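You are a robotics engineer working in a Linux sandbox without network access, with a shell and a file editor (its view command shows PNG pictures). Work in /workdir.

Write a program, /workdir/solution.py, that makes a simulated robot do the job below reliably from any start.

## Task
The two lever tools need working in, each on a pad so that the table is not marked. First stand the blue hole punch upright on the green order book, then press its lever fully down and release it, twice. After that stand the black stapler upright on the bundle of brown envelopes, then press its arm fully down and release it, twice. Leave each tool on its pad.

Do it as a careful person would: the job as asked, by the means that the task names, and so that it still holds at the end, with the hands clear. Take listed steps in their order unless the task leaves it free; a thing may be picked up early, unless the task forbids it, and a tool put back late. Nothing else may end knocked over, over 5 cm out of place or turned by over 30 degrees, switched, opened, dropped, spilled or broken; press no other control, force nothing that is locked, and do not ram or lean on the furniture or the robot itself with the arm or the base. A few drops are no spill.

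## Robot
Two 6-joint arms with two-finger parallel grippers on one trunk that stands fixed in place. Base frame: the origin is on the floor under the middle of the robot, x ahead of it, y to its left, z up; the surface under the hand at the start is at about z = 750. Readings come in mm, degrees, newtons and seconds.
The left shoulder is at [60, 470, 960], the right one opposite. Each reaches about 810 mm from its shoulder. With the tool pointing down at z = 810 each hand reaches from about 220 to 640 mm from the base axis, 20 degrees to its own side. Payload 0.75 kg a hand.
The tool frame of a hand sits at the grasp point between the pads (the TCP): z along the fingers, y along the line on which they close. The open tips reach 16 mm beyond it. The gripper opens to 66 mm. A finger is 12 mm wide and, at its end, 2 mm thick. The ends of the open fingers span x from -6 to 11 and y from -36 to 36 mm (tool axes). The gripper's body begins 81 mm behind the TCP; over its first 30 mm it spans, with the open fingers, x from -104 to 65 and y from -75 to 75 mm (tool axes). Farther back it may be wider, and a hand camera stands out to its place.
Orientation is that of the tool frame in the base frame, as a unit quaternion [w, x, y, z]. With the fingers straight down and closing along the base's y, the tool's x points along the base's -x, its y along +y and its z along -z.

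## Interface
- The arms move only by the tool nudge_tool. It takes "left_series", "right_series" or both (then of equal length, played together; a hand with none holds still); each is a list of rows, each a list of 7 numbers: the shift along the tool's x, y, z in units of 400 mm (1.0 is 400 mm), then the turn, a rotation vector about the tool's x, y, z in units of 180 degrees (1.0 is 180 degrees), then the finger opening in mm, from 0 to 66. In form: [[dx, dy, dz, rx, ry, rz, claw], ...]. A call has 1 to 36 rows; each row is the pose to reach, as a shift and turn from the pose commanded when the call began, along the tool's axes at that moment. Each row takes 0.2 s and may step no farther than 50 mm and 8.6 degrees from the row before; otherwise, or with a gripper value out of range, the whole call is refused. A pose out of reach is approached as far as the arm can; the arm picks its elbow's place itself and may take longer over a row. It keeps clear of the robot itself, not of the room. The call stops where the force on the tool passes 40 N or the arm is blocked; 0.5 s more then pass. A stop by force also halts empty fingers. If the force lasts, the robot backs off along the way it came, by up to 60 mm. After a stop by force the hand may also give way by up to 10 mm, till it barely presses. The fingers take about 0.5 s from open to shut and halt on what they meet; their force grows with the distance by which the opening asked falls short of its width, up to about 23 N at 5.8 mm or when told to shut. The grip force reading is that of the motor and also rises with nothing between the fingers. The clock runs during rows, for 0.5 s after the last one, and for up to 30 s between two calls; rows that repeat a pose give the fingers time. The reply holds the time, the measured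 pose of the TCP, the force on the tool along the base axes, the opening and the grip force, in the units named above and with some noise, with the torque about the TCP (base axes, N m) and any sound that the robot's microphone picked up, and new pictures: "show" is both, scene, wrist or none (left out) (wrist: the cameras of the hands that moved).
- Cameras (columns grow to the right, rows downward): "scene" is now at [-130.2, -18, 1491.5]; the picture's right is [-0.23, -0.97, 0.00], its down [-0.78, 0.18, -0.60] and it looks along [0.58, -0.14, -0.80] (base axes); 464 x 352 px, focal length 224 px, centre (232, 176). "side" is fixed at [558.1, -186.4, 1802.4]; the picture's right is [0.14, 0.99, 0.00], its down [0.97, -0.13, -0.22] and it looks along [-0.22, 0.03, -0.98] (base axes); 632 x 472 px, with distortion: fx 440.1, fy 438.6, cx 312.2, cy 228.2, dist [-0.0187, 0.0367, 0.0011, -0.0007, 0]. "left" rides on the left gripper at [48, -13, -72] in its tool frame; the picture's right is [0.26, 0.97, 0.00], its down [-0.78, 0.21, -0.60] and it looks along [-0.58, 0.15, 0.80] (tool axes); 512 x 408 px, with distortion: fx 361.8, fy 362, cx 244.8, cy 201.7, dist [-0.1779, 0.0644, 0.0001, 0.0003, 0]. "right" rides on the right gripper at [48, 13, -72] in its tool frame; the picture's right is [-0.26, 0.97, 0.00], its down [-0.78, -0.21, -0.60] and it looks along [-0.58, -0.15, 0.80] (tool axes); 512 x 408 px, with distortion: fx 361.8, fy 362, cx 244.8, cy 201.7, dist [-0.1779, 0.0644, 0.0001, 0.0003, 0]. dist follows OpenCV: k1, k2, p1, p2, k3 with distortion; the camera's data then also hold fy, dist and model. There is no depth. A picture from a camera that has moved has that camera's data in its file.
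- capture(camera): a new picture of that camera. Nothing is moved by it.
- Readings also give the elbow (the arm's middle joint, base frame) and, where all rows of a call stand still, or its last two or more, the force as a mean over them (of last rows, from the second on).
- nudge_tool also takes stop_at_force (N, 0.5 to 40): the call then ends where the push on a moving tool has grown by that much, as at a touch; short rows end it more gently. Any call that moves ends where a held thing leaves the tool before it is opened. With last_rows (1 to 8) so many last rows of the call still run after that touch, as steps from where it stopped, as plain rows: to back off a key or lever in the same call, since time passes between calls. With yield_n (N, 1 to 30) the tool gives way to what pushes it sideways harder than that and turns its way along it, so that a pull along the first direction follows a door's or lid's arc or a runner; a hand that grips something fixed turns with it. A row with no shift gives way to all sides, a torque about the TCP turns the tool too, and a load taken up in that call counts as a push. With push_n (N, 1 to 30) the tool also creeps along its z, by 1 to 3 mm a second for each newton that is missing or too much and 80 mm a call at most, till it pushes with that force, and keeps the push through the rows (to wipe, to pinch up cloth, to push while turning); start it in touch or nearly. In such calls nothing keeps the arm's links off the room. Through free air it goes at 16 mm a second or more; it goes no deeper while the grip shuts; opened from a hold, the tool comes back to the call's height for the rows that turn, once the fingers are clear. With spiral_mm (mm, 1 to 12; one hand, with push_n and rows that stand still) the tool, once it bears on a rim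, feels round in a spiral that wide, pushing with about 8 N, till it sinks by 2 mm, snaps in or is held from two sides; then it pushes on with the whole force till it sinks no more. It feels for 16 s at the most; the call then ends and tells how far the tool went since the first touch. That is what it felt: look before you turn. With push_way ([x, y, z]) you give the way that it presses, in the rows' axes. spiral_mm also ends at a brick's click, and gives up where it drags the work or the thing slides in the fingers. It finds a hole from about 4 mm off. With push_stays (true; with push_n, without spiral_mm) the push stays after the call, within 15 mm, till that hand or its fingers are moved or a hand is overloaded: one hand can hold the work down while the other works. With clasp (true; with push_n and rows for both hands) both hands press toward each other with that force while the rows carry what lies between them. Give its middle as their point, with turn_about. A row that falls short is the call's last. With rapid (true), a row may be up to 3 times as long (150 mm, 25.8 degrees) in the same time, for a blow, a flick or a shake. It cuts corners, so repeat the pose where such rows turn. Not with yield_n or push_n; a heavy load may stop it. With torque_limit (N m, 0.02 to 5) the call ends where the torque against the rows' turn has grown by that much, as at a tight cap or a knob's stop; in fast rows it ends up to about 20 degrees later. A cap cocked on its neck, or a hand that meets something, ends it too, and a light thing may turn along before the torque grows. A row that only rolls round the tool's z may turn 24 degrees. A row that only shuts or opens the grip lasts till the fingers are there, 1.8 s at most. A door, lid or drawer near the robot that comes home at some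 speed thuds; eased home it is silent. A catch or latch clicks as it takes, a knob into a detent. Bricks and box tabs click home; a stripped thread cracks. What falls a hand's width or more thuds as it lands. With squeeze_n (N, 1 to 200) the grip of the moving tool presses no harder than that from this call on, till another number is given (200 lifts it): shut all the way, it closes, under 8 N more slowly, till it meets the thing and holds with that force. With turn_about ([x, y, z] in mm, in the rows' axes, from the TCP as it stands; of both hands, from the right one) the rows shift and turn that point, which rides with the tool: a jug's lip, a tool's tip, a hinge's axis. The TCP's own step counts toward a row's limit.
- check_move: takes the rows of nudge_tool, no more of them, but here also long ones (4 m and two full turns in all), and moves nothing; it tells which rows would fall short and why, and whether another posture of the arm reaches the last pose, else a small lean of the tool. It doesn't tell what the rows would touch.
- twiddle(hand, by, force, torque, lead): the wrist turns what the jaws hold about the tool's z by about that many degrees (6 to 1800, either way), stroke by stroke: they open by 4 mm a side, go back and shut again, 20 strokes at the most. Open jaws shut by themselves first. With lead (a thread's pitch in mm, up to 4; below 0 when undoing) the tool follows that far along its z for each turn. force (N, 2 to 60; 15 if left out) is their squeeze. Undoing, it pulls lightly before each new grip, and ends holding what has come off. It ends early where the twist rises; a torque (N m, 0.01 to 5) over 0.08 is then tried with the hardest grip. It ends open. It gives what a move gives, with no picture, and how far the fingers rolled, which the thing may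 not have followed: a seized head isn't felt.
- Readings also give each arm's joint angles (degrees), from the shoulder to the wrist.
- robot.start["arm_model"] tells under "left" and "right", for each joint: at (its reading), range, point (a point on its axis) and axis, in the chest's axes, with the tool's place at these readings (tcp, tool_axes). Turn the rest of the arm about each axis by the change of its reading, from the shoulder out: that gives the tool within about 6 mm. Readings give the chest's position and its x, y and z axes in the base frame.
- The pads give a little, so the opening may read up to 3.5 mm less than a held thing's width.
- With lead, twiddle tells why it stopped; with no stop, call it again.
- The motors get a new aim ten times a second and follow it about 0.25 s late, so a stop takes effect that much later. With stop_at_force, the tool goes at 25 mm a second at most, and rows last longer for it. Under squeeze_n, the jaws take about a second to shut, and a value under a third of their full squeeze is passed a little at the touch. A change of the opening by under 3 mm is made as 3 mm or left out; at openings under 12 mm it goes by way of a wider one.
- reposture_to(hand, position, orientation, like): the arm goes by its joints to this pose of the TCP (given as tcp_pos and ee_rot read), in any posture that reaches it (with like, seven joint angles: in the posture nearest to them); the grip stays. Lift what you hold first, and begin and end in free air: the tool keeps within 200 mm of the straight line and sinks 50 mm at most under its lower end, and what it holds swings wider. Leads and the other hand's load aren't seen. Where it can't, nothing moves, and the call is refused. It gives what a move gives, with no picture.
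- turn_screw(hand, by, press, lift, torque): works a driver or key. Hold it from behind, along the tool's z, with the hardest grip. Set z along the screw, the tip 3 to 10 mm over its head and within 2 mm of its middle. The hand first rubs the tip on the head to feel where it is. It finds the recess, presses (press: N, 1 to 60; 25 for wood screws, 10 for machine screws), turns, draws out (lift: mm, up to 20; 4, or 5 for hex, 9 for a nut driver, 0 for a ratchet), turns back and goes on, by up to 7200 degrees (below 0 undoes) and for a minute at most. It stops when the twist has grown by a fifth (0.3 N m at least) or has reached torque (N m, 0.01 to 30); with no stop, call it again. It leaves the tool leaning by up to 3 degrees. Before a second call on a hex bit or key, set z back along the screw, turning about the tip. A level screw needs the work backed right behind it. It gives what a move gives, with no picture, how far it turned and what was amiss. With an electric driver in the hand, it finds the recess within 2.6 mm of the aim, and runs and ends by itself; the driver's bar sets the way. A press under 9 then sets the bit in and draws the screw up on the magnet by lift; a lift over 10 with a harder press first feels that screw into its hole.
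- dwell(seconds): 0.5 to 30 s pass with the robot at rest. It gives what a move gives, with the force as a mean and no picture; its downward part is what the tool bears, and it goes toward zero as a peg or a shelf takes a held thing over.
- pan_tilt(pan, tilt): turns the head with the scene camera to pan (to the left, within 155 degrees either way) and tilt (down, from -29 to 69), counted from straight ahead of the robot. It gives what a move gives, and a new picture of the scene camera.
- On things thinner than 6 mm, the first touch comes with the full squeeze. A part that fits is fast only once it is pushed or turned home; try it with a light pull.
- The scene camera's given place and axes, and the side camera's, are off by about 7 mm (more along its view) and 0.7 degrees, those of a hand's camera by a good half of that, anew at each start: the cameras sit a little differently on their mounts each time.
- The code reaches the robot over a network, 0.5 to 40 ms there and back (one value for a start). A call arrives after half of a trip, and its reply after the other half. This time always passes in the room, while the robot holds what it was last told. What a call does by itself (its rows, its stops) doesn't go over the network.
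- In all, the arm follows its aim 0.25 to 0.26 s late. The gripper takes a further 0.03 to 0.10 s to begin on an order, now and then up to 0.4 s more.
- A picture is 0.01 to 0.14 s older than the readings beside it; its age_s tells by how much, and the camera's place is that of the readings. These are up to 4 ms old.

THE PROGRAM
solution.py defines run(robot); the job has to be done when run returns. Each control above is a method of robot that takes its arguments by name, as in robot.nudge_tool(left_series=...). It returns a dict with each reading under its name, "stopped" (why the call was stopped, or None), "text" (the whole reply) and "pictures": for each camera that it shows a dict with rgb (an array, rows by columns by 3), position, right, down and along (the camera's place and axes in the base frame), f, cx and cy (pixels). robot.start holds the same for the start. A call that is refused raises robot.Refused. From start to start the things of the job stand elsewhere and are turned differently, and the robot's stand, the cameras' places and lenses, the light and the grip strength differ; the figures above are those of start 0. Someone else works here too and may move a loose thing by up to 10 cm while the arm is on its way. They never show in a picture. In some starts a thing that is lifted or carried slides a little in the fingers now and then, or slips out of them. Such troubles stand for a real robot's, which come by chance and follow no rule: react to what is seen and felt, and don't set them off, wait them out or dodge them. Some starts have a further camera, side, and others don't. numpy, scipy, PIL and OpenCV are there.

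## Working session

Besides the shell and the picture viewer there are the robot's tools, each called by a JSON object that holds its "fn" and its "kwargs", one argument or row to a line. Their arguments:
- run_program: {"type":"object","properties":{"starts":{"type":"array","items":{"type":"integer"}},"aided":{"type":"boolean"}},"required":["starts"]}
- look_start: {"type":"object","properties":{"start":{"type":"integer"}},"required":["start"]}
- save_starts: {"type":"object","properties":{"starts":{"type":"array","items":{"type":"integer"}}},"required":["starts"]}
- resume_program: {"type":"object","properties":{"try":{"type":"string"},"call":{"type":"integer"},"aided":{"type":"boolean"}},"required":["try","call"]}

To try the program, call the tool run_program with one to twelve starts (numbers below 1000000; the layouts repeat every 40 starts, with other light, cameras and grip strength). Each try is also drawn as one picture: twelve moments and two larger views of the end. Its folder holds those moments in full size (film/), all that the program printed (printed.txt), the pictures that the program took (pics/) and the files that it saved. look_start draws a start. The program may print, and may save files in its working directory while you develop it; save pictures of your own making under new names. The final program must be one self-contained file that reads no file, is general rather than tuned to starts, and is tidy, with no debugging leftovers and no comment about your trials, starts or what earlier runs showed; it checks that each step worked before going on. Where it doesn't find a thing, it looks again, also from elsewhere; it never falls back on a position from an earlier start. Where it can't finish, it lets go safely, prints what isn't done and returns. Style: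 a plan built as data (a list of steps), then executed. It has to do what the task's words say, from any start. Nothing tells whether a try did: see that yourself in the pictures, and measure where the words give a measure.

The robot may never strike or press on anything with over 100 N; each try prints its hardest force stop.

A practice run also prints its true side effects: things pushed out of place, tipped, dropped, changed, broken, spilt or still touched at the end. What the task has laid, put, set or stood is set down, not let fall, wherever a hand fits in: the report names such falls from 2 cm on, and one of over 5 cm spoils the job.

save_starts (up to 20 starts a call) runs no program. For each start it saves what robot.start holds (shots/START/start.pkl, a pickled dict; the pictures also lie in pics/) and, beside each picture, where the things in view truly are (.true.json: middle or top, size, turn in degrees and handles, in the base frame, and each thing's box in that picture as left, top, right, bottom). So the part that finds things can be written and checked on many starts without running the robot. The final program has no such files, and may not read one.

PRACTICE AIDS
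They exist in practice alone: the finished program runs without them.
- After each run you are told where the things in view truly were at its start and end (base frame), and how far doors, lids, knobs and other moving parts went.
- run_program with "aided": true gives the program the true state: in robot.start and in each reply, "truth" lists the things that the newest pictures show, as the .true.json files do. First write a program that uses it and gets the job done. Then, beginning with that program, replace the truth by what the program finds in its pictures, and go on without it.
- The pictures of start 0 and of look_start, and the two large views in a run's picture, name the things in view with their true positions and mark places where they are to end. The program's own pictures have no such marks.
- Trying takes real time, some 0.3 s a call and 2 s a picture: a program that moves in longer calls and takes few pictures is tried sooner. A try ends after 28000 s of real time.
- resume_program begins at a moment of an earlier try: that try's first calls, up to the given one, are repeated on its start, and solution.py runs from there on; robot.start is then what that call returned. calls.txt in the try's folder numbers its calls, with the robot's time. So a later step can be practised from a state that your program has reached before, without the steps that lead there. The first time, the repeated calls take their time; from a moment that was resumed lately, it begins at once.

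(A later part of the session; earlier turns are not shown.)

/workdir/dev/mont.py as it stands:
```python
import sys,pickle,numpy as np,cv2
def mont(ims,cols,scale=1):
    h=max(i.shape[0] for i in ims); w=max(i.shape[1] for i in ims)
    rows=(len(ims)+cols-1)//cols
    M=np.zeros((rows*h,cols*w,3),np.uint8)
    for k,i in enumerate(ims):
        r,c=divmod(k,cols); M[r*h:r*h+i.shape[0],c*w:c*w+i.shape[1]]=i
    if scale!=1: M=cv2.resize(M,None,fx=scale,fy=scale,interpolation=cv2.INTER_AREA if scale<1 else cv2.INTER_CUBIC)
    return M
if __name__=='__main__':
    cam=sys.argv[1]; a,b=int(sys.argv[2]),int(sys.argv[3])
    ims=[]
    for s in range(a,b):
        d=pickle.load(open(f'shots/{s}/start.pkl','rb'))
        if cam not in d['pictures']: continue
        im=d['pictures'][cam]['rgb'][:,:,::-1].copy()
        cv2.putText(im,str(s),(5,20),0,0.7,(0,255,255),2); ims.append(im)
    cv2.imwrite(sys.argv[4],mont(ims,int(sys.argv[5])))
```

View /workdir/dev/m1.png

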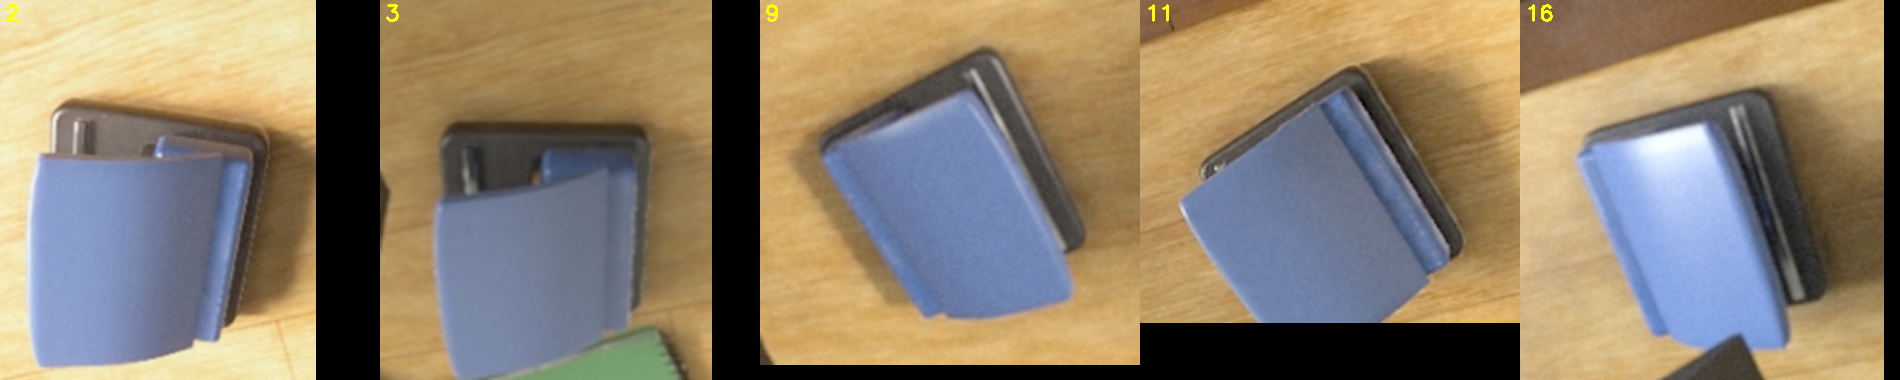

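View /workdir/dev/m2.png

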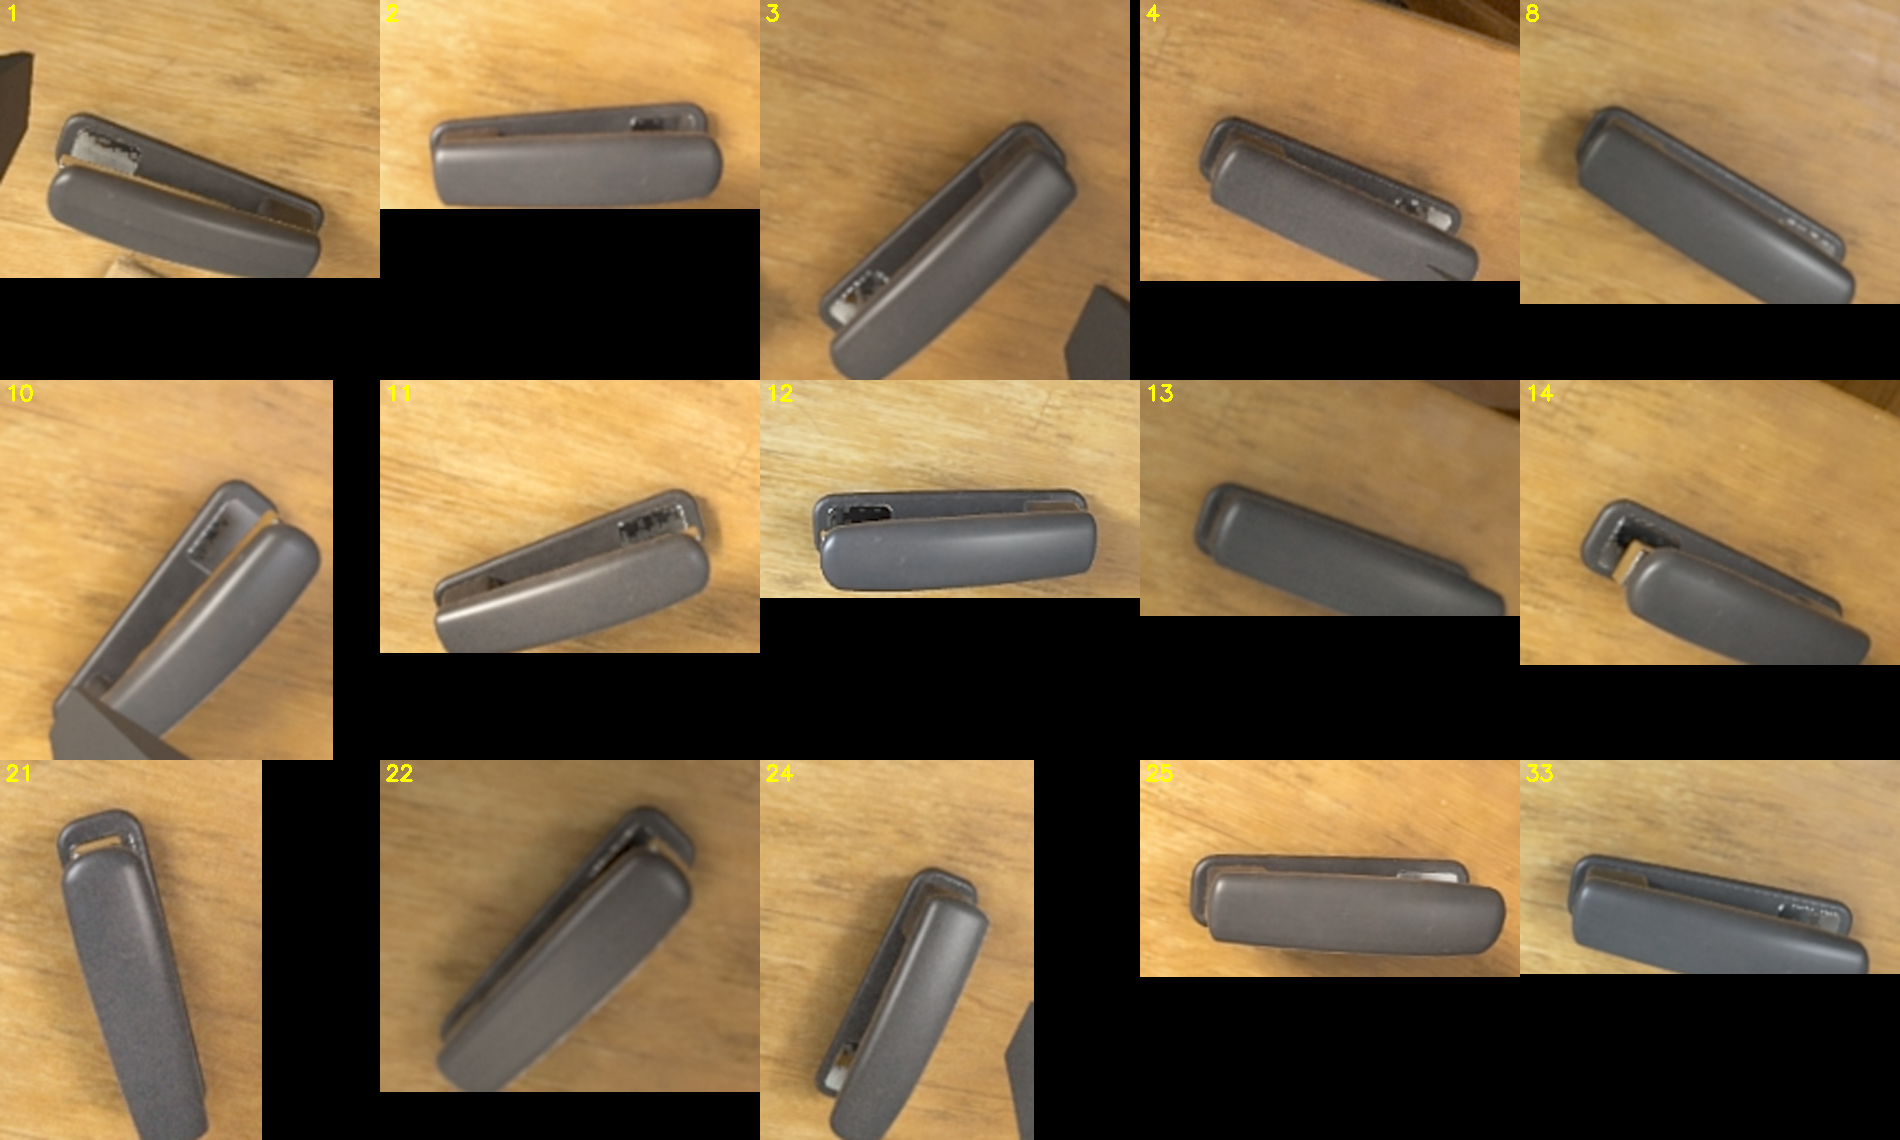

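```bash
cd /workdir; cat > dev/kin.py <<'E'
import math
import numpy as np
import cv2
from scipy.spatial.transform import Rotation as Rot

def unit(v):
    v = np.asarray(v, float); return v / np.linalg.norm(v)
def rotv(v): return Rot.from_rotvec(v).as_matrix()
def logr(R): return Rot.from_matrix(R).as_rotvec()
def rx(d): return rotv([math.radians(d), 0, 0])
def ry(d): return rotv([0, math.radians(d), 0])
def rz(d): return rotv([0, 0, math.radians(d)])
def from_quat(q): return Rot.from_quat([q[1], q[2], q[3], q[0]]).as_matrix()
def to_quat(R):
    q = Rot.from_matrix(R).as_quat(); return [float(q[3]), float(q[0]), float(q[1]), float(q[2])]
def wrap(a): return (a + 180) % 360 - 180
L1, L2, L3, BEND = 305.9, 300.0, 199.7, 11.3
LO = np.array([-175, -104, 2, -175, -105, -175.]); HI = np.array([175, 70, 178, 175, 126, 175.])
def shoulder(side): return np.array([60, 470 if side == 'left' else -470, 960.])
def fk(side, q):
    s = -1 if side == 'left' else 1
    A = rz(s*q[0]); e = shoulder(side) + A @ ry(q[1]+BEND) @ [0,0,L1]
    B = A @ ry(q[1]+q[2]); w = e + B @ [0,0,L2]
    R = B @ rz(s*q[3]) @ ry(q[4]) @ rz(s*q[5])
    return w + R[:,2]*L3, R, e, w
def ik(side, p, R):
    s = -1 if side == 'left' else 1
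    w = p - R[:,2]*L3 - shoulder(side)
    d = np.linalg.norm(w)
    c = (d*d - L1*L1 - L2*L2)/(2*L1*L2)
    if abs(c) > 1: return []
    b = math.acos(c)
    up = math.atan2(math.hypot(w[0], w[1]), w[2]) - math.atan2(L2*math.sin(b), L1+L2*c)
    h = math.degrees(math.atan2(w[1], w[0]))
    q2 = math.degrees(up) - BEND; q3 = math.degrees(b) + BEND
    M = (rz(h) @ ry(q2+q3)).T @ R
    t = math.degrees(math.acos(np.clip(M[2,2], -1, 1)))
    a = math.degrees(math.atan2(M[1,2], M[0,2])); g = math.degrees(math.atan2(M[2,1], -M[2,0]))
    out = []
    for q in ([s*h, q2, q3, s*a, t, s*g], [s*h, q2, q3, s*wrap(a+180), -t, s*wrap(g+180)]):
        q = np.array(q)
        if (q > LO).all() and (q < HI).all(): out.append(q)
    return out
CAM = {'left': (np.array([48,-13,-72.]), np.array([[0.26,0.97,0],[-0.78,0.21,-0.60],[-0.58,0.15,0.80]]).T),
       'right': (np.array([48,13,-72.]), np.array([[-0.26,0.97,0],[-0.78,-0.21,-0.60],[-0.58,-0.15,0.80]]).T)}
for k,(c,M) in list(CAM.items()):
    U,_,V=np.linalg.svd(M); CAM[k]=(c,U@V)
def look(side, eye, target, roll=0):
    """tool pose for the camera at eye looking at target; roll 0: picture upside down (usual)"""
    z = unit(np.array(target,float)-eye); y = unit(np.array([0,0,1.])-z*z[2]); x = np.cross(y,z)
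    Rc = np.c_[x,y,z] @ rz(roll)
    c,M = CAM[side]; R = Rc @ M.T
    return eye - R@c, R
E
cat > dev/t1.py <<'E'
import sys; sys.path.insert(0,'/workdir/dev')
from kin import *
import pickle
for s in [0,3,17]:
    d=pickle.load(open(f'shots/{s}/start.pkl','rb'))
    for side in ['left','right']:
        q=np.delete(d[side+'_joint angles'],2)
        p,R,e,w=fk(side,q); print(p.round(1),d[side+'_tcp_pos'],np.degrees(logr(R.T@from_quat(d[side+'_ee_rot']))).round(2),ik(side,p,R)[0].round(1),q)
        pic=d['pictures'][side]; R=from_quat(d[side+'_ee_rot'])
        print('   cam',(R.T@(pic['position']-d[side+'_tcp_pos'])).round(1),(R.T@pic['along']).round(3),(R.T@pic['right']).round(3))
E
python3 dev/t1.py
```

```text
[ 288.6  -23.3 1004.9] [288.9, -23.3, 1005.6] [ 0.06 -0.17 -0.11] [6.510e+01 4.630e+01 2.810e+01 1.000e-01 1.066e+02 6.490e+01] [6.510e+01 4.630e+01 2.810e+01 1.000e-01 1.066e+02 6.490e+01]
   cam [ 48.8 -13.2 -72.8] [-0.576  0.153  0.803] [ 0.256  0.967 -0.001]
[ 358.8 -379.2 1088.9] [358.4, -379.2, 1088.9] [ 0.08 -0.13 -0.01] [16.9 -8.5 94.1 -0.  94.9 16.8] [16.9 -8.5 94.1  0.  94.9 16.8]
   cam [ 48.3  11.4 -72.7] [-0.576 -0.151  0.803] [-0.256  0.967 -0.002]
[ 313.7  165.5 1071.5] [313.6, 165.5, 1071.5] [ 0.08  0.01 -0.1 ] [50.2  7.7 78.1 -0.  94.9 50.1] [50.2  7.7 78.1  0.  94.9 50.1]
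   cam [ 48.9 -12.9 -72.5] [-0.579  0.152  0.801] [0.255 0.967 0.001]
[ 275.6  -91.3 1057.5] [275.4, -91.7, 1057.6] [-0.01 -0.04  0.11] [60.3 15.7 69.6  0.1 95.3 60.2] [60.3 15.7 69.6  0.1 95.3 60.2]
   cam [ 48.6  11.8 -72.6] [-0.578 -0.153  0.801] [-0.255  0.967  0.001]
[186.9 469.9 912.9] [186.8, 470.0, 912.7] [ 0.01 -0.15 -0.11] [-1.000e-01 -5.210e+01  1.581e+02  1.000e-01  6.290e+01  1.000e-01] [-1.000e-01 -5.210e+01  1.581e+02  1.000e-01  6.290e+01  1.000e-01]
   cam [ 48.2 -13.5 -72.7] [-0.576  0.153  0.803] [ 0.256  0.967 -0.001]
[ 187.8 -470.1  914.7] [187.4, -470.2, 914.3] [ 0.04  0.05 -0.07] [ 1.000e-01 -5.220e+01  1.578e+02 -1.000e-01  6.310e+01  2.000e-01] [ 1.000e-01 -5.220e+01  1.578e+02 -1.000e-01  6.310e+01  2.000e-01]
   cam [ 48.1  11.9 -72.4] [-0.578 -0.153  0.801] [-0.257  0.966 -0.001]
```

```bash
cd /workdir; cat > dev/mot.py <<'E'
from kin import *
import pickle
class Rob:
    def __init__(s, robot):
        s.r = robot; s.last = robot.start; s.claw = {'left':66,'right':66}; s.log=[]; s.truth={}
        s.note(robot.start,'start')
    def note(s, rep, tag):
        s.last = rep; s.log.append((tag,rep))
        for t in rep.get('truth',[]) or []: s.truth[t['name']] = t
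        return rep
    def pose(s, side): return np.array(s.last[side+'_tcp_pos']), from_quat(s.last[side+'_ee_rot'])
    def q(s, side): return np.delete(s.last[side+'_joint angles'],2)
    def show(s, side, tag=''):
        l=s.last
        print(f"[{l['clock']:.1f}] {tag} p",l[side+'_tcp_pos'],'F',l[side+'_force'],'T',l[side+'_ft_torque'],'w',l[side+'_gripper_width'],'g',l[side+'_grasp_force'],'q',s.q(side).tolist(),l['stopped'] or '')
    def move(s, side, p, R=None, claw=None, step=35, turn=7, hold=1, tag='move', **kw):
        p0,R0 = s.pose(side)
        if R is None: R=R0
        if claw is not None: s.claw[side]=claw
        d = R0.T@(np.array(p)-p0); r = logr(R0.T@R)
        n = int(max(1,math.ceil(np.linalg.norm(d)/step), math.ceil(math.degrees(np.linalg.norm(r))/turn)))
        rows=[[*(d*k/n/400),*(r*k/n/math.pi),s.claw[side]] for k in range(1,n+1)]
        rows+= [rows[-1]]*hold
        rows=[[float(v) for v in r] for r in rows]
        assert len(rows)<=36
        rep=s.note(s.r.nudge_tool(**{side+'_series':rows},**kw),tag); s.show(side,tag)
        p1,R1=s.pose(side); print('      err',(p1-p).round(1),np.degrees(logr(R1@R.T)).round(1))
        return rep
    def shift(s, side, d, n=1, claw=None, hold=0, tag='shift', **kw):
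        p0,R0 = s.pose(side)
        if claw is not None: s.claw[side]=claw
        d=R0.T@np.array(d,float)
        rows=[[*(d*k/n/400),0,0,0,s.claw[side]] for k in range(1,n+1)]
        rows+= [rows[-1]]*hold
        rows=[[float(v) for v in r] for r in rows]
        rep=s.note(s.r.nudge_tool(**{side+'_series':rows},**kw),tag); s.show(side,tag); return rep
    def jump(s, side, p, R, q=None, tag='jump'):
        kw={}
        if q is not None: kw['like']=[float(v) for v in np.insert(q,2,0)]
        rep=s.note(s.r.reposture_to(hand=side, position=[float(v) for v in p], orientation=to_quat(R),**kw),tag); s.show(side,tag)
        p1,R1=s.pose(side); print('      err',(p1-p).round(1),np.degrees(logr(R1@R.T)).round(1))
        return rep
    def cap(s, cam, tag='cap'):
        rep=s.r.capture(camera=cam)
        s.log.append((tag,rep))
        for t in rep.get('truth',[]) or []: s.truth[t['name']] = t
        return rep
    def save(s): pickle.dump(s.log,open('log.pkl','wb'))
def lowest(p,R):
    pts=[[x,y,z] for x in (-104,65) for y in (-75,75) for z in (-81,-111)]+[[x,y,16] for x in(-6,11) for y in(-36,36)]
    return min((p+R@np.array(v,float))[2] for v in pts)
E
cat > solution.py <<'E'
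import sys; sys.path.insert(0,'/workdir/dev')
from mot import *
def run(robot):
    B=Rob(robot)
    try:
        for name,side,dist,tz in [('hole punch','right',215,785),('stapler','left',225,780)]:
            t=B.truth[name]; c=np.array(t['centre']); c[2]=tz
            home=B.pose(side)
            for az in range(0,360,45):
                best=None
                for el,roll in [(12,180),(15,0),(20,0),(28,0),(35,0),(45,0)]:
                    d=rz(t['yaw']+az)@ry(el)@[1,0,0]
                    eye=c-d*dist
                    if eye[0]<200: continue
                    p,R=look(side,eye,c,roll)
                    sol=ik(side,p,R); up=ik(side,p+[0,0,110],R)
                    if sol and up and lowest(p,R)>785 and np.linalg.norm((p-c)[:2])>110:
                        best=(p,R,up[0]);break
                if best is None: print('no view',name,az); continue
                print(name,az,el,roll)
                try:
                    B.jump(side,p+[0,0,110],R,best[2])
                except robot.Refused as e:
                    print('refused',e); continue
                B.move(side,p,R)
                r=B.cap(side,f'{name} {az}')
                if az==0: print(r.keys(), r['text'])
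                B.move(side,p+[0,0,110],R)
            p=shoulder(side)+[230,0,90]
            B.jump(side,p,ry(180))
    finally: B.save()
E
```

```text
(no output)
```

{"fn": "run_program", "kwargs": {
  "starts": [2],
  "aided": true
}}

```text
start 2: the program ran to its end; ended at 72 s after 54 calls; force stops 1, the hardest at 40 N; side effects: none; picture: runs/003_start2/film.png
truly, at the start (base frame, mm): hole punch middle [421.0, -212.0, 769.0], turned -25.0 degrees; order book middle [647.0, -204.0, 756.0], turned 176.0 degrees; hole punch lever middle [417.0, -222.0, 808.0], turned to -0.0 degrees (shut 0.0, open 16.0); stapler middle [381.0, 222.0, 766.0], turned -72.0 degrees; bundle of envelopes middle [570.0, 44.0, 757.0], turned 75.0 degrees; stapler arm middle [381.0, 221.0, 791.0], turned to -0.0 degrees (shut 0.0, open 9.0)
truly, at the end (base frame, mm): hole punch middle [473.0, -244.0, 769.0], turned -35.0 degrees; order book middle [647.0, -204.0, 756.0], turned 176.0 degrees; hole punch lever middle [467.0, -252.0, 808.0], turned to -0.0 degrees (shut 0.0, open 16.0); stapler middle [381.0, 222.0, 766.0], turned -72.0 degrees; bundle of envelopes middle [570.0, 44.0, 757.0], turned 75.0 degrees; stapler arm middle [381.0, 221.0, 791.0], turned to -0.0 degrees (shut 0.0, open 9.0); wave pouch middle [622.0, -431.0, 759.0], its own corners [[505.0, -360.0, 762.0], [509.0, -506.0, 766.0], [552.0, -527.0, 762.0], [806.0, -418.0, 762.0]], 96% lying open
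truly, parts that move: hole punch lever turns from 0 (shut) to 16 (open) degrees: -0 at the start, -0 to 3.6 on the way, -0 at the end; stapler arm turns from 0 (shut) to 9 (open) degrees: -0 at the start, -0 to -0 on the way, -0 at the end
] F [-7.1, 19.0, -0.5] T [-0.46, 0.06, -0.2] w 66.0 g 0.0 q [66.7, 38.0, 69.0, -28.4, 99.4, 116.3] 
      err [-0.9  3.1 -6.6] [ 0.7  0.8 -0. ]
[51.2] move p [322.2, 99.2, 816.7] F [2.2, -5.1, 5.4] T [0.4, 0.1, 0.12] w 66.0 g 0.0 q [66.8, 47.2, 71.9, -28.3, 87.8, 123.2] 
      err [ 2.2 -3.8  4.2] [-0.3 -0.3  0.2]
[52.8] move p [318.0, 107.3, 901.8] F [0.0, 3.3, -8.1] T [-0.46, 0.01, -0.13] w 66.0 g 0.2 q [66.8, 39.5, 69.6, -28.6, 98.7, 116.8] 
      err [ -2.    4.3 -20.7] [ 2.   0.9 -0.1]
stapler 180 35 0
[54.2] jump p [414.2, 113.6, 959.6] F [-20.7, 23.4, -6.5] T [-0.26, -0.33, -0.11] w 66.0 g 0.2 q [48.1, 48.4, 35.2, -8.1, 113.8, 138.6] 
      err [-1.8  0.6 -6.7] [ 0.8  0.4 -0.4]
[55.5] move p [417.2, 110.4, 860.4] F [4.8, -4.6, 5.4] T [0.42, 0.2, 0.02] w 66.0 g 0.0 q [47.9, 50.0, 51.0, -7.0, 95.4, 141.4] 
      err [ 1.2 -2.6  4.1] [-0.4  0.   0.1]
[57.2] move p [414.7, 114.1, 950.5] F [-5.5, 4.6, -4.6] T [-0.34, -0.15, -0.04] w 66.0 g 0.1 q [47.8, 49.1, 35.6, -7.5, 113.5, 139.1] 
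      err [ -1.3   1.1 -15.8] [1.  1.3 0.3]
no view stapler 225
stapler 270 15 0
[62.0] jump p [513.3, 258.1, 911.0] F [15.2, -5.3, 1.6] T [-0.01, 0.2, -0.11] w 66.0 g 0.1 q [16.7, 62.2, 23.4, 25.6, 123.0, -150.5] stopped (left hand): the force on the tool passed its limit at 40 N (the readings are from after the stop); the commanded pose is now the measured one
      err [  5.   -4.9 -11.5] [-0.  -1.   1.2]
[63.3] move p [511.5, 261.6, 823.3] F [4.3, -2.5, 4.5] T [-0.01, 0.44, -0.12] w 66.0 g 0.0 q [16.7, 64.1, 36.4, 21.9, 109.8, -158.4] 
      err [ 3.2 -1.4 10.8] [-0.  -1.1  0.2]
[64.7] move p [508.9, 263.3, 906.6] F [-21.0, 4.7, -8.0] T [-0.43, -1.66, 0.81] w 66.0 g 0.0 q [16.4, 61.8, 25.7, 25.3, 123.4, -151.9] 
      err [  0.6   0.3 -15.9] [0.1 0.8 0.3]
stapler 315 15 0
[66.7] jump p [440.1, 341.4, 907.4] F [18.0, -1.1, -2.6] T [0.01, 0.4, -0.29] w 66.0 g 0.0 q [2.6, 25.0, 93.7, 34.2, 83.3, -140.3] 
      err [ -1.9   0.4 -15.1] [ 0.3  2.2 -0.6]
[68.1] move p [446.2, 340.2, 826.1] F [3.4, -0.6, 5.5] T [-0.01, 0.34, -0.27] w 66.0 g 0.0 q [2.5, 32.1, 99.0, 37.1, 69.1, -149.6] 
      err [ 4.2 -0.8 13.6] [ 0.1 -2.   0.4]
[69.4] move p [438.0, 341.2, 905.5] F [-3.4, -1.7, -8.9] T [0.02, -0.42, 0.24] w 66.0 g 0.1 q [2.3, 24.5, 95.2, 35.0, 82.1, -140.6] 
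      err [ -4.    0.2 -17. ] [-0.2  2.1  0.2]
[71.9] jump p [293.0, 469.1, 1045.1] F [9.9, -0.4, 3.3] T [-0.12, -0.45, -0.04] w 66.0 g 0.0 q [0.2, -23.0, 115.8, 0.0, 88.4, 0.0] 
      err [ 3.  -0.9 -4.9] [ 0.   1.1 -0.1]
```

```bash
cd /workdir; ls runs/003_start2 runs/003_start2/pics; head -60 runs/003_start2/printed.txt | cut -c1-220
```

```text
runs/003_start2:
calls.txt
film
film.png
log.pkl
pics
printed.txt
solution.py

runs/003_start2/pics:
000_left.json
000_left.png
000_right.json
000_right.png
000_scene.json
000_scene.png
000_side.json
000_side.png
003_right.json
003_right.png
008_right.json
008_right.png
013_right.json
013_right.png
018_right.json
018_right.png
022_right.json
022_right.png
028_right.json
028_right.png
034_left.json
034_left.png
039_left.json
039_left.png
044_left.json
044_left.png
048_left.json
048_left.png
053_left.json
053_left.png
058_left.json
058_left.png
063_left.json
063_left.png
hole punch 0 15 0
[1.6] jump p [308.6, -161.1, 923.6] F [0.8, 2.7, 5.3] T [-0.3, 0.09, -0.21] w 66.0 g 0.2 q [69.1, 14.2, 106.9, -41.0, 68.9, 98.1] 
      err [ 0.2 -1.2 -1.3] [-0.2  0.5 -0.2]
[3.1] move p [309.8, -159.3, 815.0] F [1.1, 1.9, 5.7] T [-0.31, 0.0, -0.26] w 66.0 g 0.0 q [69.3, 27.7, 111.3, -48.2, 56.1, 112.7] 
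      err [1.4 0.6 0.1] [-0.2 -0.2 -0.1]
dict_keys(['stopped', 'text', 'taken', 'truth', 'pictures']) taken
[4.7] move p [306.0, -165.7, 910.2] F [1.6, -0.4, -8.4] T [0.36, -0.09, 0.29] w 66.0 g 0.1 q [69.5, 15.3, 108.5, -41.9, 68.0, 99.2] 
      err [ -2.4  -5.8 -14.7] [-1.7  0.5  0.3]
hole punch 45 15 0
[6.2] jump p [303.4, -255.1, 917.0] F [5.8, 10.7, -1.6] T [-0.21, 0.08, -0.32] w 66.0 g 0.1 q [53.9, -13.8, 142.9, -48.5, 27.9, 58.2] 
      err [-1.2 -0.3 -7.9] [-1.   0.9 -0.5]
[7.6] move p [306.6, -251.9, 822.2] F [2.4, 1.0, 6.0] T [0.03, 0.41, 0.11] w 66.0 g 0.1 q [53.4, 6.7, 149.4, -117.3, 22.5, 131.3] 
      err [2.  2.9 7.3] [ 1.1 -0.7  0.4]
[8.9] move p [302.3, -258.9, 915.1] F [2.4, -0.5, -9.6] T [0.32, -0.05, 0.29] w 66.0 g 0.0 q [53.4, -14.2, 143.7, -48.5, 27.3, 57.5] 
      err [-2.3 -4.1 -9.8] [-1.4  1.   0.1]
hole punch 90 15 0
[11.8] jump p [364.3, -325.1, 920.5] F [-10.6, 1.0, -0.5] T [-0.25, -0.27, -0.13] w 66.0 g 0.2 q [7.7, -7.4, 135.9, 50.9, 41.4, -108.6] 
      err [-4.6 -0.5 -4.4] [-0.5  0.4  0.1]
[13.3] move p [374.7, -322.4, 819.5] F [2.2, 0.8, 6.2] T [0.27, 0.11, 0.25] w 66.0 g 0.0 q [7.5, 12.4, 139.6, 82.7, 32.0, -147.2] 
      err [5.8 2.2 4.6] [ 0.4 -0.2  0. ]
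[14.9] move p [363.0, -326.2, 912.9] F [-0.2, 2.2, -9.6] T [-0.13, -0.32, -0.3] w 66.0 g 0.0 q [7.2, -6.1, 136.3, 52.2, 41.5, -110.2] 
      err [ -5.9  -1.6 -12. ] [-0.1  1.5  0. ]
hole punch 135 15 0
[16.4] jump p [460.9, -327.8, 920.1] F [-14.5, 0.1, -0.1] T [0.01, -0.25, -0.27] w 66.0 g 0.1 q [3.3, 24.1, 92.3, 37.1, 79.5, -133.2] 
      err [-2.9  0.6 -4.8] [-0.2  1.  -0.3]
[18.1] move p [470.4, -330.8, 822.9] F [5.0, -2.0, 10.3] T [0.19, 0.18, 0.21] w 66.0 g 0.0 q [2.9, 34.8, 95.1, 39.7, 67.9, -144.1] 
      err [ 6.6 -2.4  8. ] [ 0.2 -1.1  0.3]
[19.4] move p [458.7, -327.9, 903.0] F [-0.1, -0.1, -8.3] T [0.01, -0.38, -0.29] w 66.0 g 0.1 q [3.3, 26.2, 92.7, 37.3, 79.1, -134.1] 
      err [ -5.1   0.5 -21.9] [-0.   2.6  0. ]
hole punch 180 28 0
[21.3] jump p [524.0, -261.5, 945.1] F [-27.8, -8.5, -4.8] T [0.23, -0.37, -0.13] w 66.0 g 0.0 q [17.6, 51.1, 34.6, 18.5, 113.0, -147.1] 
      err [-0.6 -1.6 -7. ] [-0.4  0.9 -0.6]
[22.6] move p [526.5, -259.2, 846.3] F [4.9, 0.9, 5.8] T [0.0, 0.38, 0.07] w 66.0 g 0.1 q [17.8, 53.5, 48.7, 17.0, 96.1, -153.3] 
      err [1.9 0.7 4.2] [ 0.1 -0.4  0. ]
[24.2] move p [522.7, -260.3, 927.4] F [-2.5, -0.6, -7.2] T [0.02, -0.41, -0.07] w 66.0 g 0.0 q [17.8, 52.7, 35.3, 18.1, 112.4, -148.3] 
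      err [ -1.9  -0.4 -24.7] [-0.8  2.1  0.4]
no view hole punch 225
no view hole punch 270
hole punch 315 15 0
[28.2] jump p [376.7, -98.7, 901.4] F [14.5, 25.8, -1.4] T [-0.29, 0.2, -0.17] w 66.0 g 0.0 q [60.5, 51.5, 47.3, -29.3, 108.9, 111.9] 
      err [ -1.5  -3.1 -23.5] [-2.4  1.9  0.1]
[29.6] move p [382.6, -91.1, 834.8] F [1.3, 2.0, 5.7] T [-0.38, 0.04, -0.12] w 66.0 g 0.1 q [60.5, 53.9, 54.4, -28.4, 95.7, 119.5] 
      err [ 4.4  4.5 19.9] [ 2.1 -1.5  0.2]
[30.9] move p [376.5, -96.9, 901.2] F [0.3, -1.8, -7.1] T [0.39, -0.05, 0.15] w 66.0 g 0.0 q [60.7, 51.5, 47.3, -29.4, 108.6, 112.7] 
      err [ -1.7  -1.3 -23.7] [-2.2  1.2 -0.2]
[33.1] jump p [291.1, -469.5, 1045.4] F [9.1, 1.4, 5.7] T [-0.1, 0.43, -0.04] w 66.0 g 0.0 q [0.2, -23.2, 115.9, -0.1, 88.7, 0.2] 
      err [ 1.1  0.5 -4.6] [-0.1  1.4 -0. ]
stapler 0 15 0
[36.0] jump p [338.4, 348.2, 916.3] F [13.3, -1.0, -1.7] T [-0.1, 0.29, -0.32] w 66.0 g 0.1 q [1.1, -8.7, 138.3, 49.6, 50.0, -118.8] 
      err [-1.6 -1.1 -6.2] [ 0.3  1.5 -0.5]
[37.3] move p [344.2, 348.6, 818.7] F [4.8, -0.5, 5.4] T [-0.32, 0.15, -0.31] w 66.0 g 0.0 q [0.6, 10.3, 144.3, 77.5, 37.4, -156.0] 
      err [ 4.2 -0.7  6.2] [-0.5 -1.7 -0. ]
dict_keys(['stopped', 'text', 'taken', 'truth', 'pictures']) taken
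[38.7] move p [335.8, 350.7, 911.8] F [-0.1, -0.5, -10.6] T [0.16, -0.34, 0.3] w 66.0 g 0.0 q [0.8, -8.8, 139.3, 49.9, 49.0, -118.6] 
      err [ -4.2   1.4 -10.7] [0.4 1.9 0.7]
stapler 45 28 0
[41.1] jump p [271.0, 279.5, 945.4] F [8.7, -8.1, 1.4] T [0.32, 0.35, 0.1] w 66.0 g 0.0 q [48.6, -22.7, 138.7, -13.7, 42.9, 15.1] 
      err [-0.6  1.4 -6.4] [1.3 1.  0.3]
[42.4] move p [274.2, 274.6, 848.9] F [-0.6, -3.4, 6.5] T [0.38, 0.14, 0.17] w 66.0 g 0.0 q [48.6, -7.2, 149.7, -36.4, 15.3, 40.0] 
      err [ 2.6 -3.5  7.1] [-1.1 -1.  -0.3]
```

View /workdir/runs/003_start2/film.png

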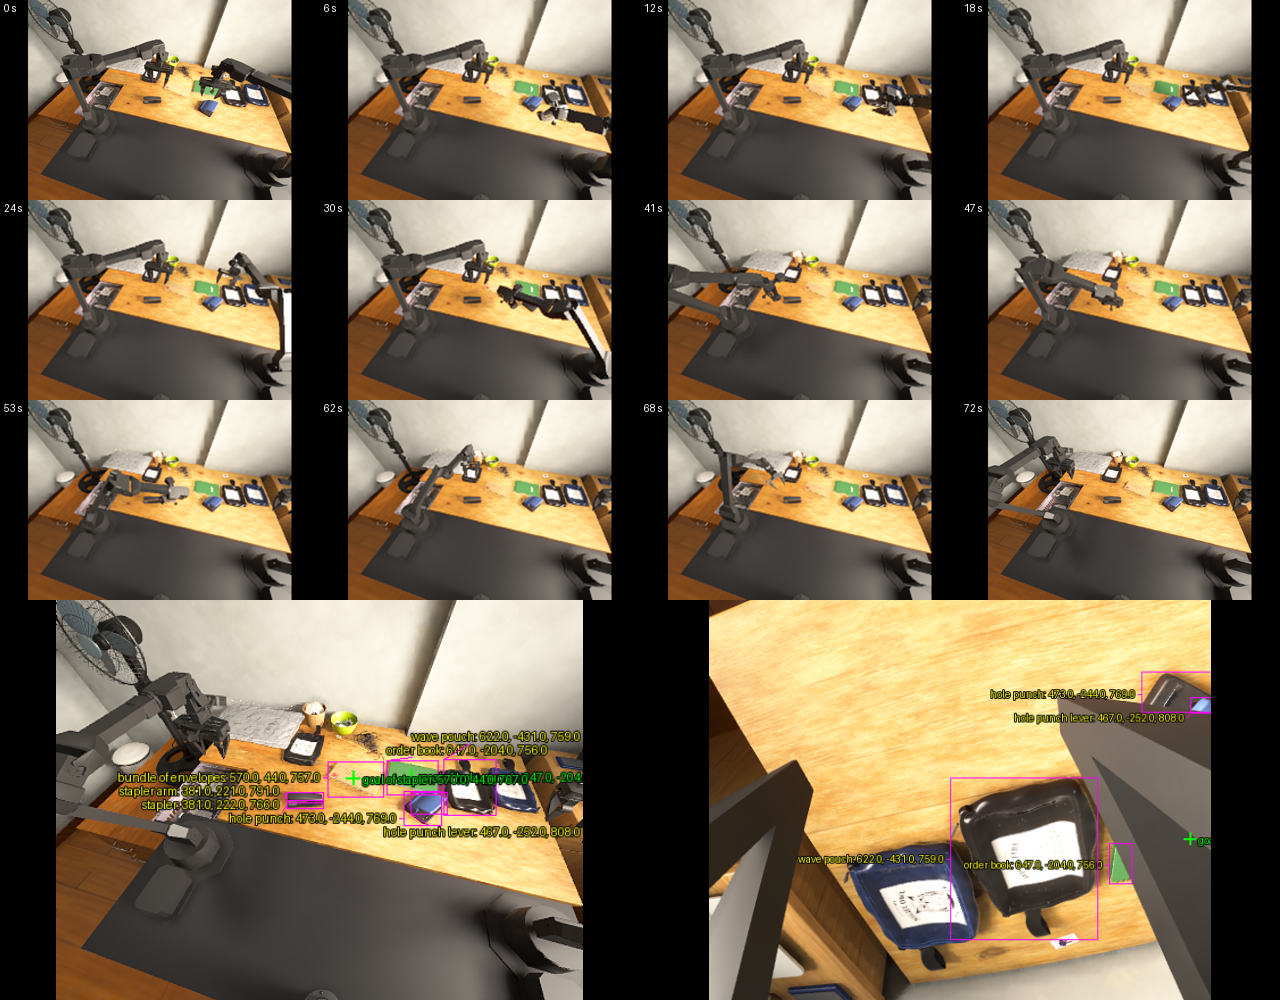

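```bash
cd /workdir; cat > dev/v.py <<'E'
import sys,pickle,cv2,numpy as np
sys.path.insert(0,'/workdir/dev')
from mont import mont
L=pickle.load(open(sys.argv[1]+'/log.pkl','rb'))
ims=[]
for tag,r in L:
    if sys.argv[2] in tag and r.get('pictures'):
        for c,p in r['pictures'].items():
            im=p['rgb'][::-1,::-1,::-1].copy() if c in('left','right') else p['rgb'][:,:,::-1].copy()
            im=(255*(im/255.)**0.7).astype(np.uint8)
            cv2.putText(im,tag,(5,20),0,0.6,(0,255,255),2); ims.append(im)
            for t in r.get('truth',[]):
                if t['name'] in('hole punch','stapler'): print(tag,t['name'],t['centre'],t['yaw'])
cv2.imwrite('/workdir/dev/m1.png',mont(ims,int(sys.argv[3]),float(sys.argv[4])))
E
python3 dev/v.py runs/003_start2 punch 3 1.25
```

```text
hole punch 0 hole punch [474.0, -243.0, 769.0] -33.0
hole punch 0 stapler [381.0, 222.0, 766.0] -72.0
hole punch 45 hole punch [475.0, -244.0, 769.0] -33.0
hole punch 45 stapler [381.0, 222.0, 766.0] -72.0
hole punch 90 hole punch [475.0, -244.0, 769.0] -33.0
hole punch 90 stapler [381.0, 222.0, 766.0] -72.0
hole punch 135 hole punch [476.0, -243.0, 769.0] -34.0
hole punch 135 stapler [381.0, 222.0, 766.0] -72.0
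hole punch 180 hole punch [473.0, -244.0, 769.0] -35.0
hole punch 180 stapler [381.0, 222.0, 766.0] -72.0
hole punch 315 hole punch [473.0, -244.0, 769.0] -35.0
hole punch 315 stapler [381.0, 222.0, 766.0] -72.0
```

View /workdir/dev/m1.png

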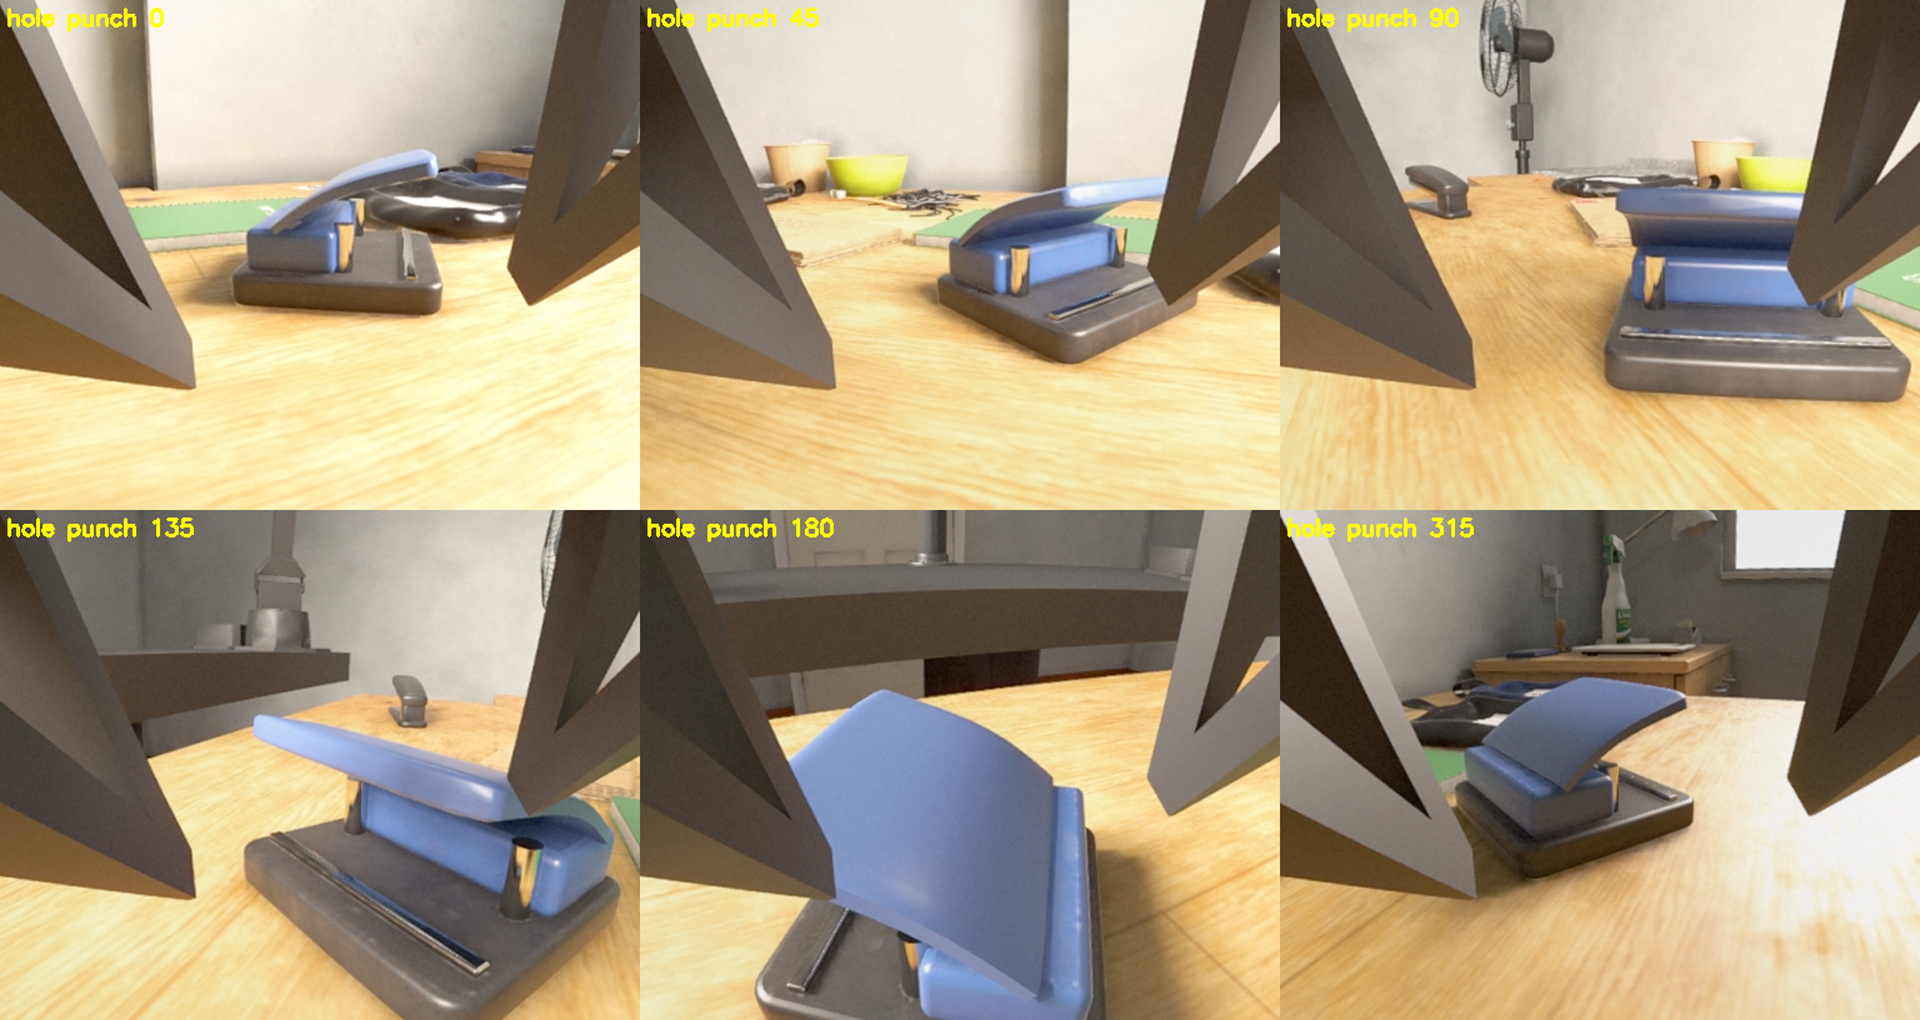

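```bash
cd /workdir; python3 dev/v.py runs/003_start2 stapler 4 0.9 >/dev/null; cat > dev/z.py <<'E'
import sys,cv2,numpy as np
sys.path.insert(0,'/workdir/dev')
from mont import mont
def zoom(f,x0,y0,x1,y1,k):
    im=cv2.imread(f)[::-1,::-1]; im=(255*(im/255.)**0.8).astype(np.uint8)
    c=cv2.resize(im[y0:y1,x0:x1],None,fx=k,fy=k,interpolation=cv2.INTER_CUBIC)
    return c
P='runs/003_start2/pics/'
cv2.imwrite('dev/m2.png',mont([zoom(P+'003_right.png',175,110,365,260,4.5),zoom(P+'028_right.png',130,125,340,290,4.2)],2))
E
python3 dev/z.py
```

```text
(no output)
```

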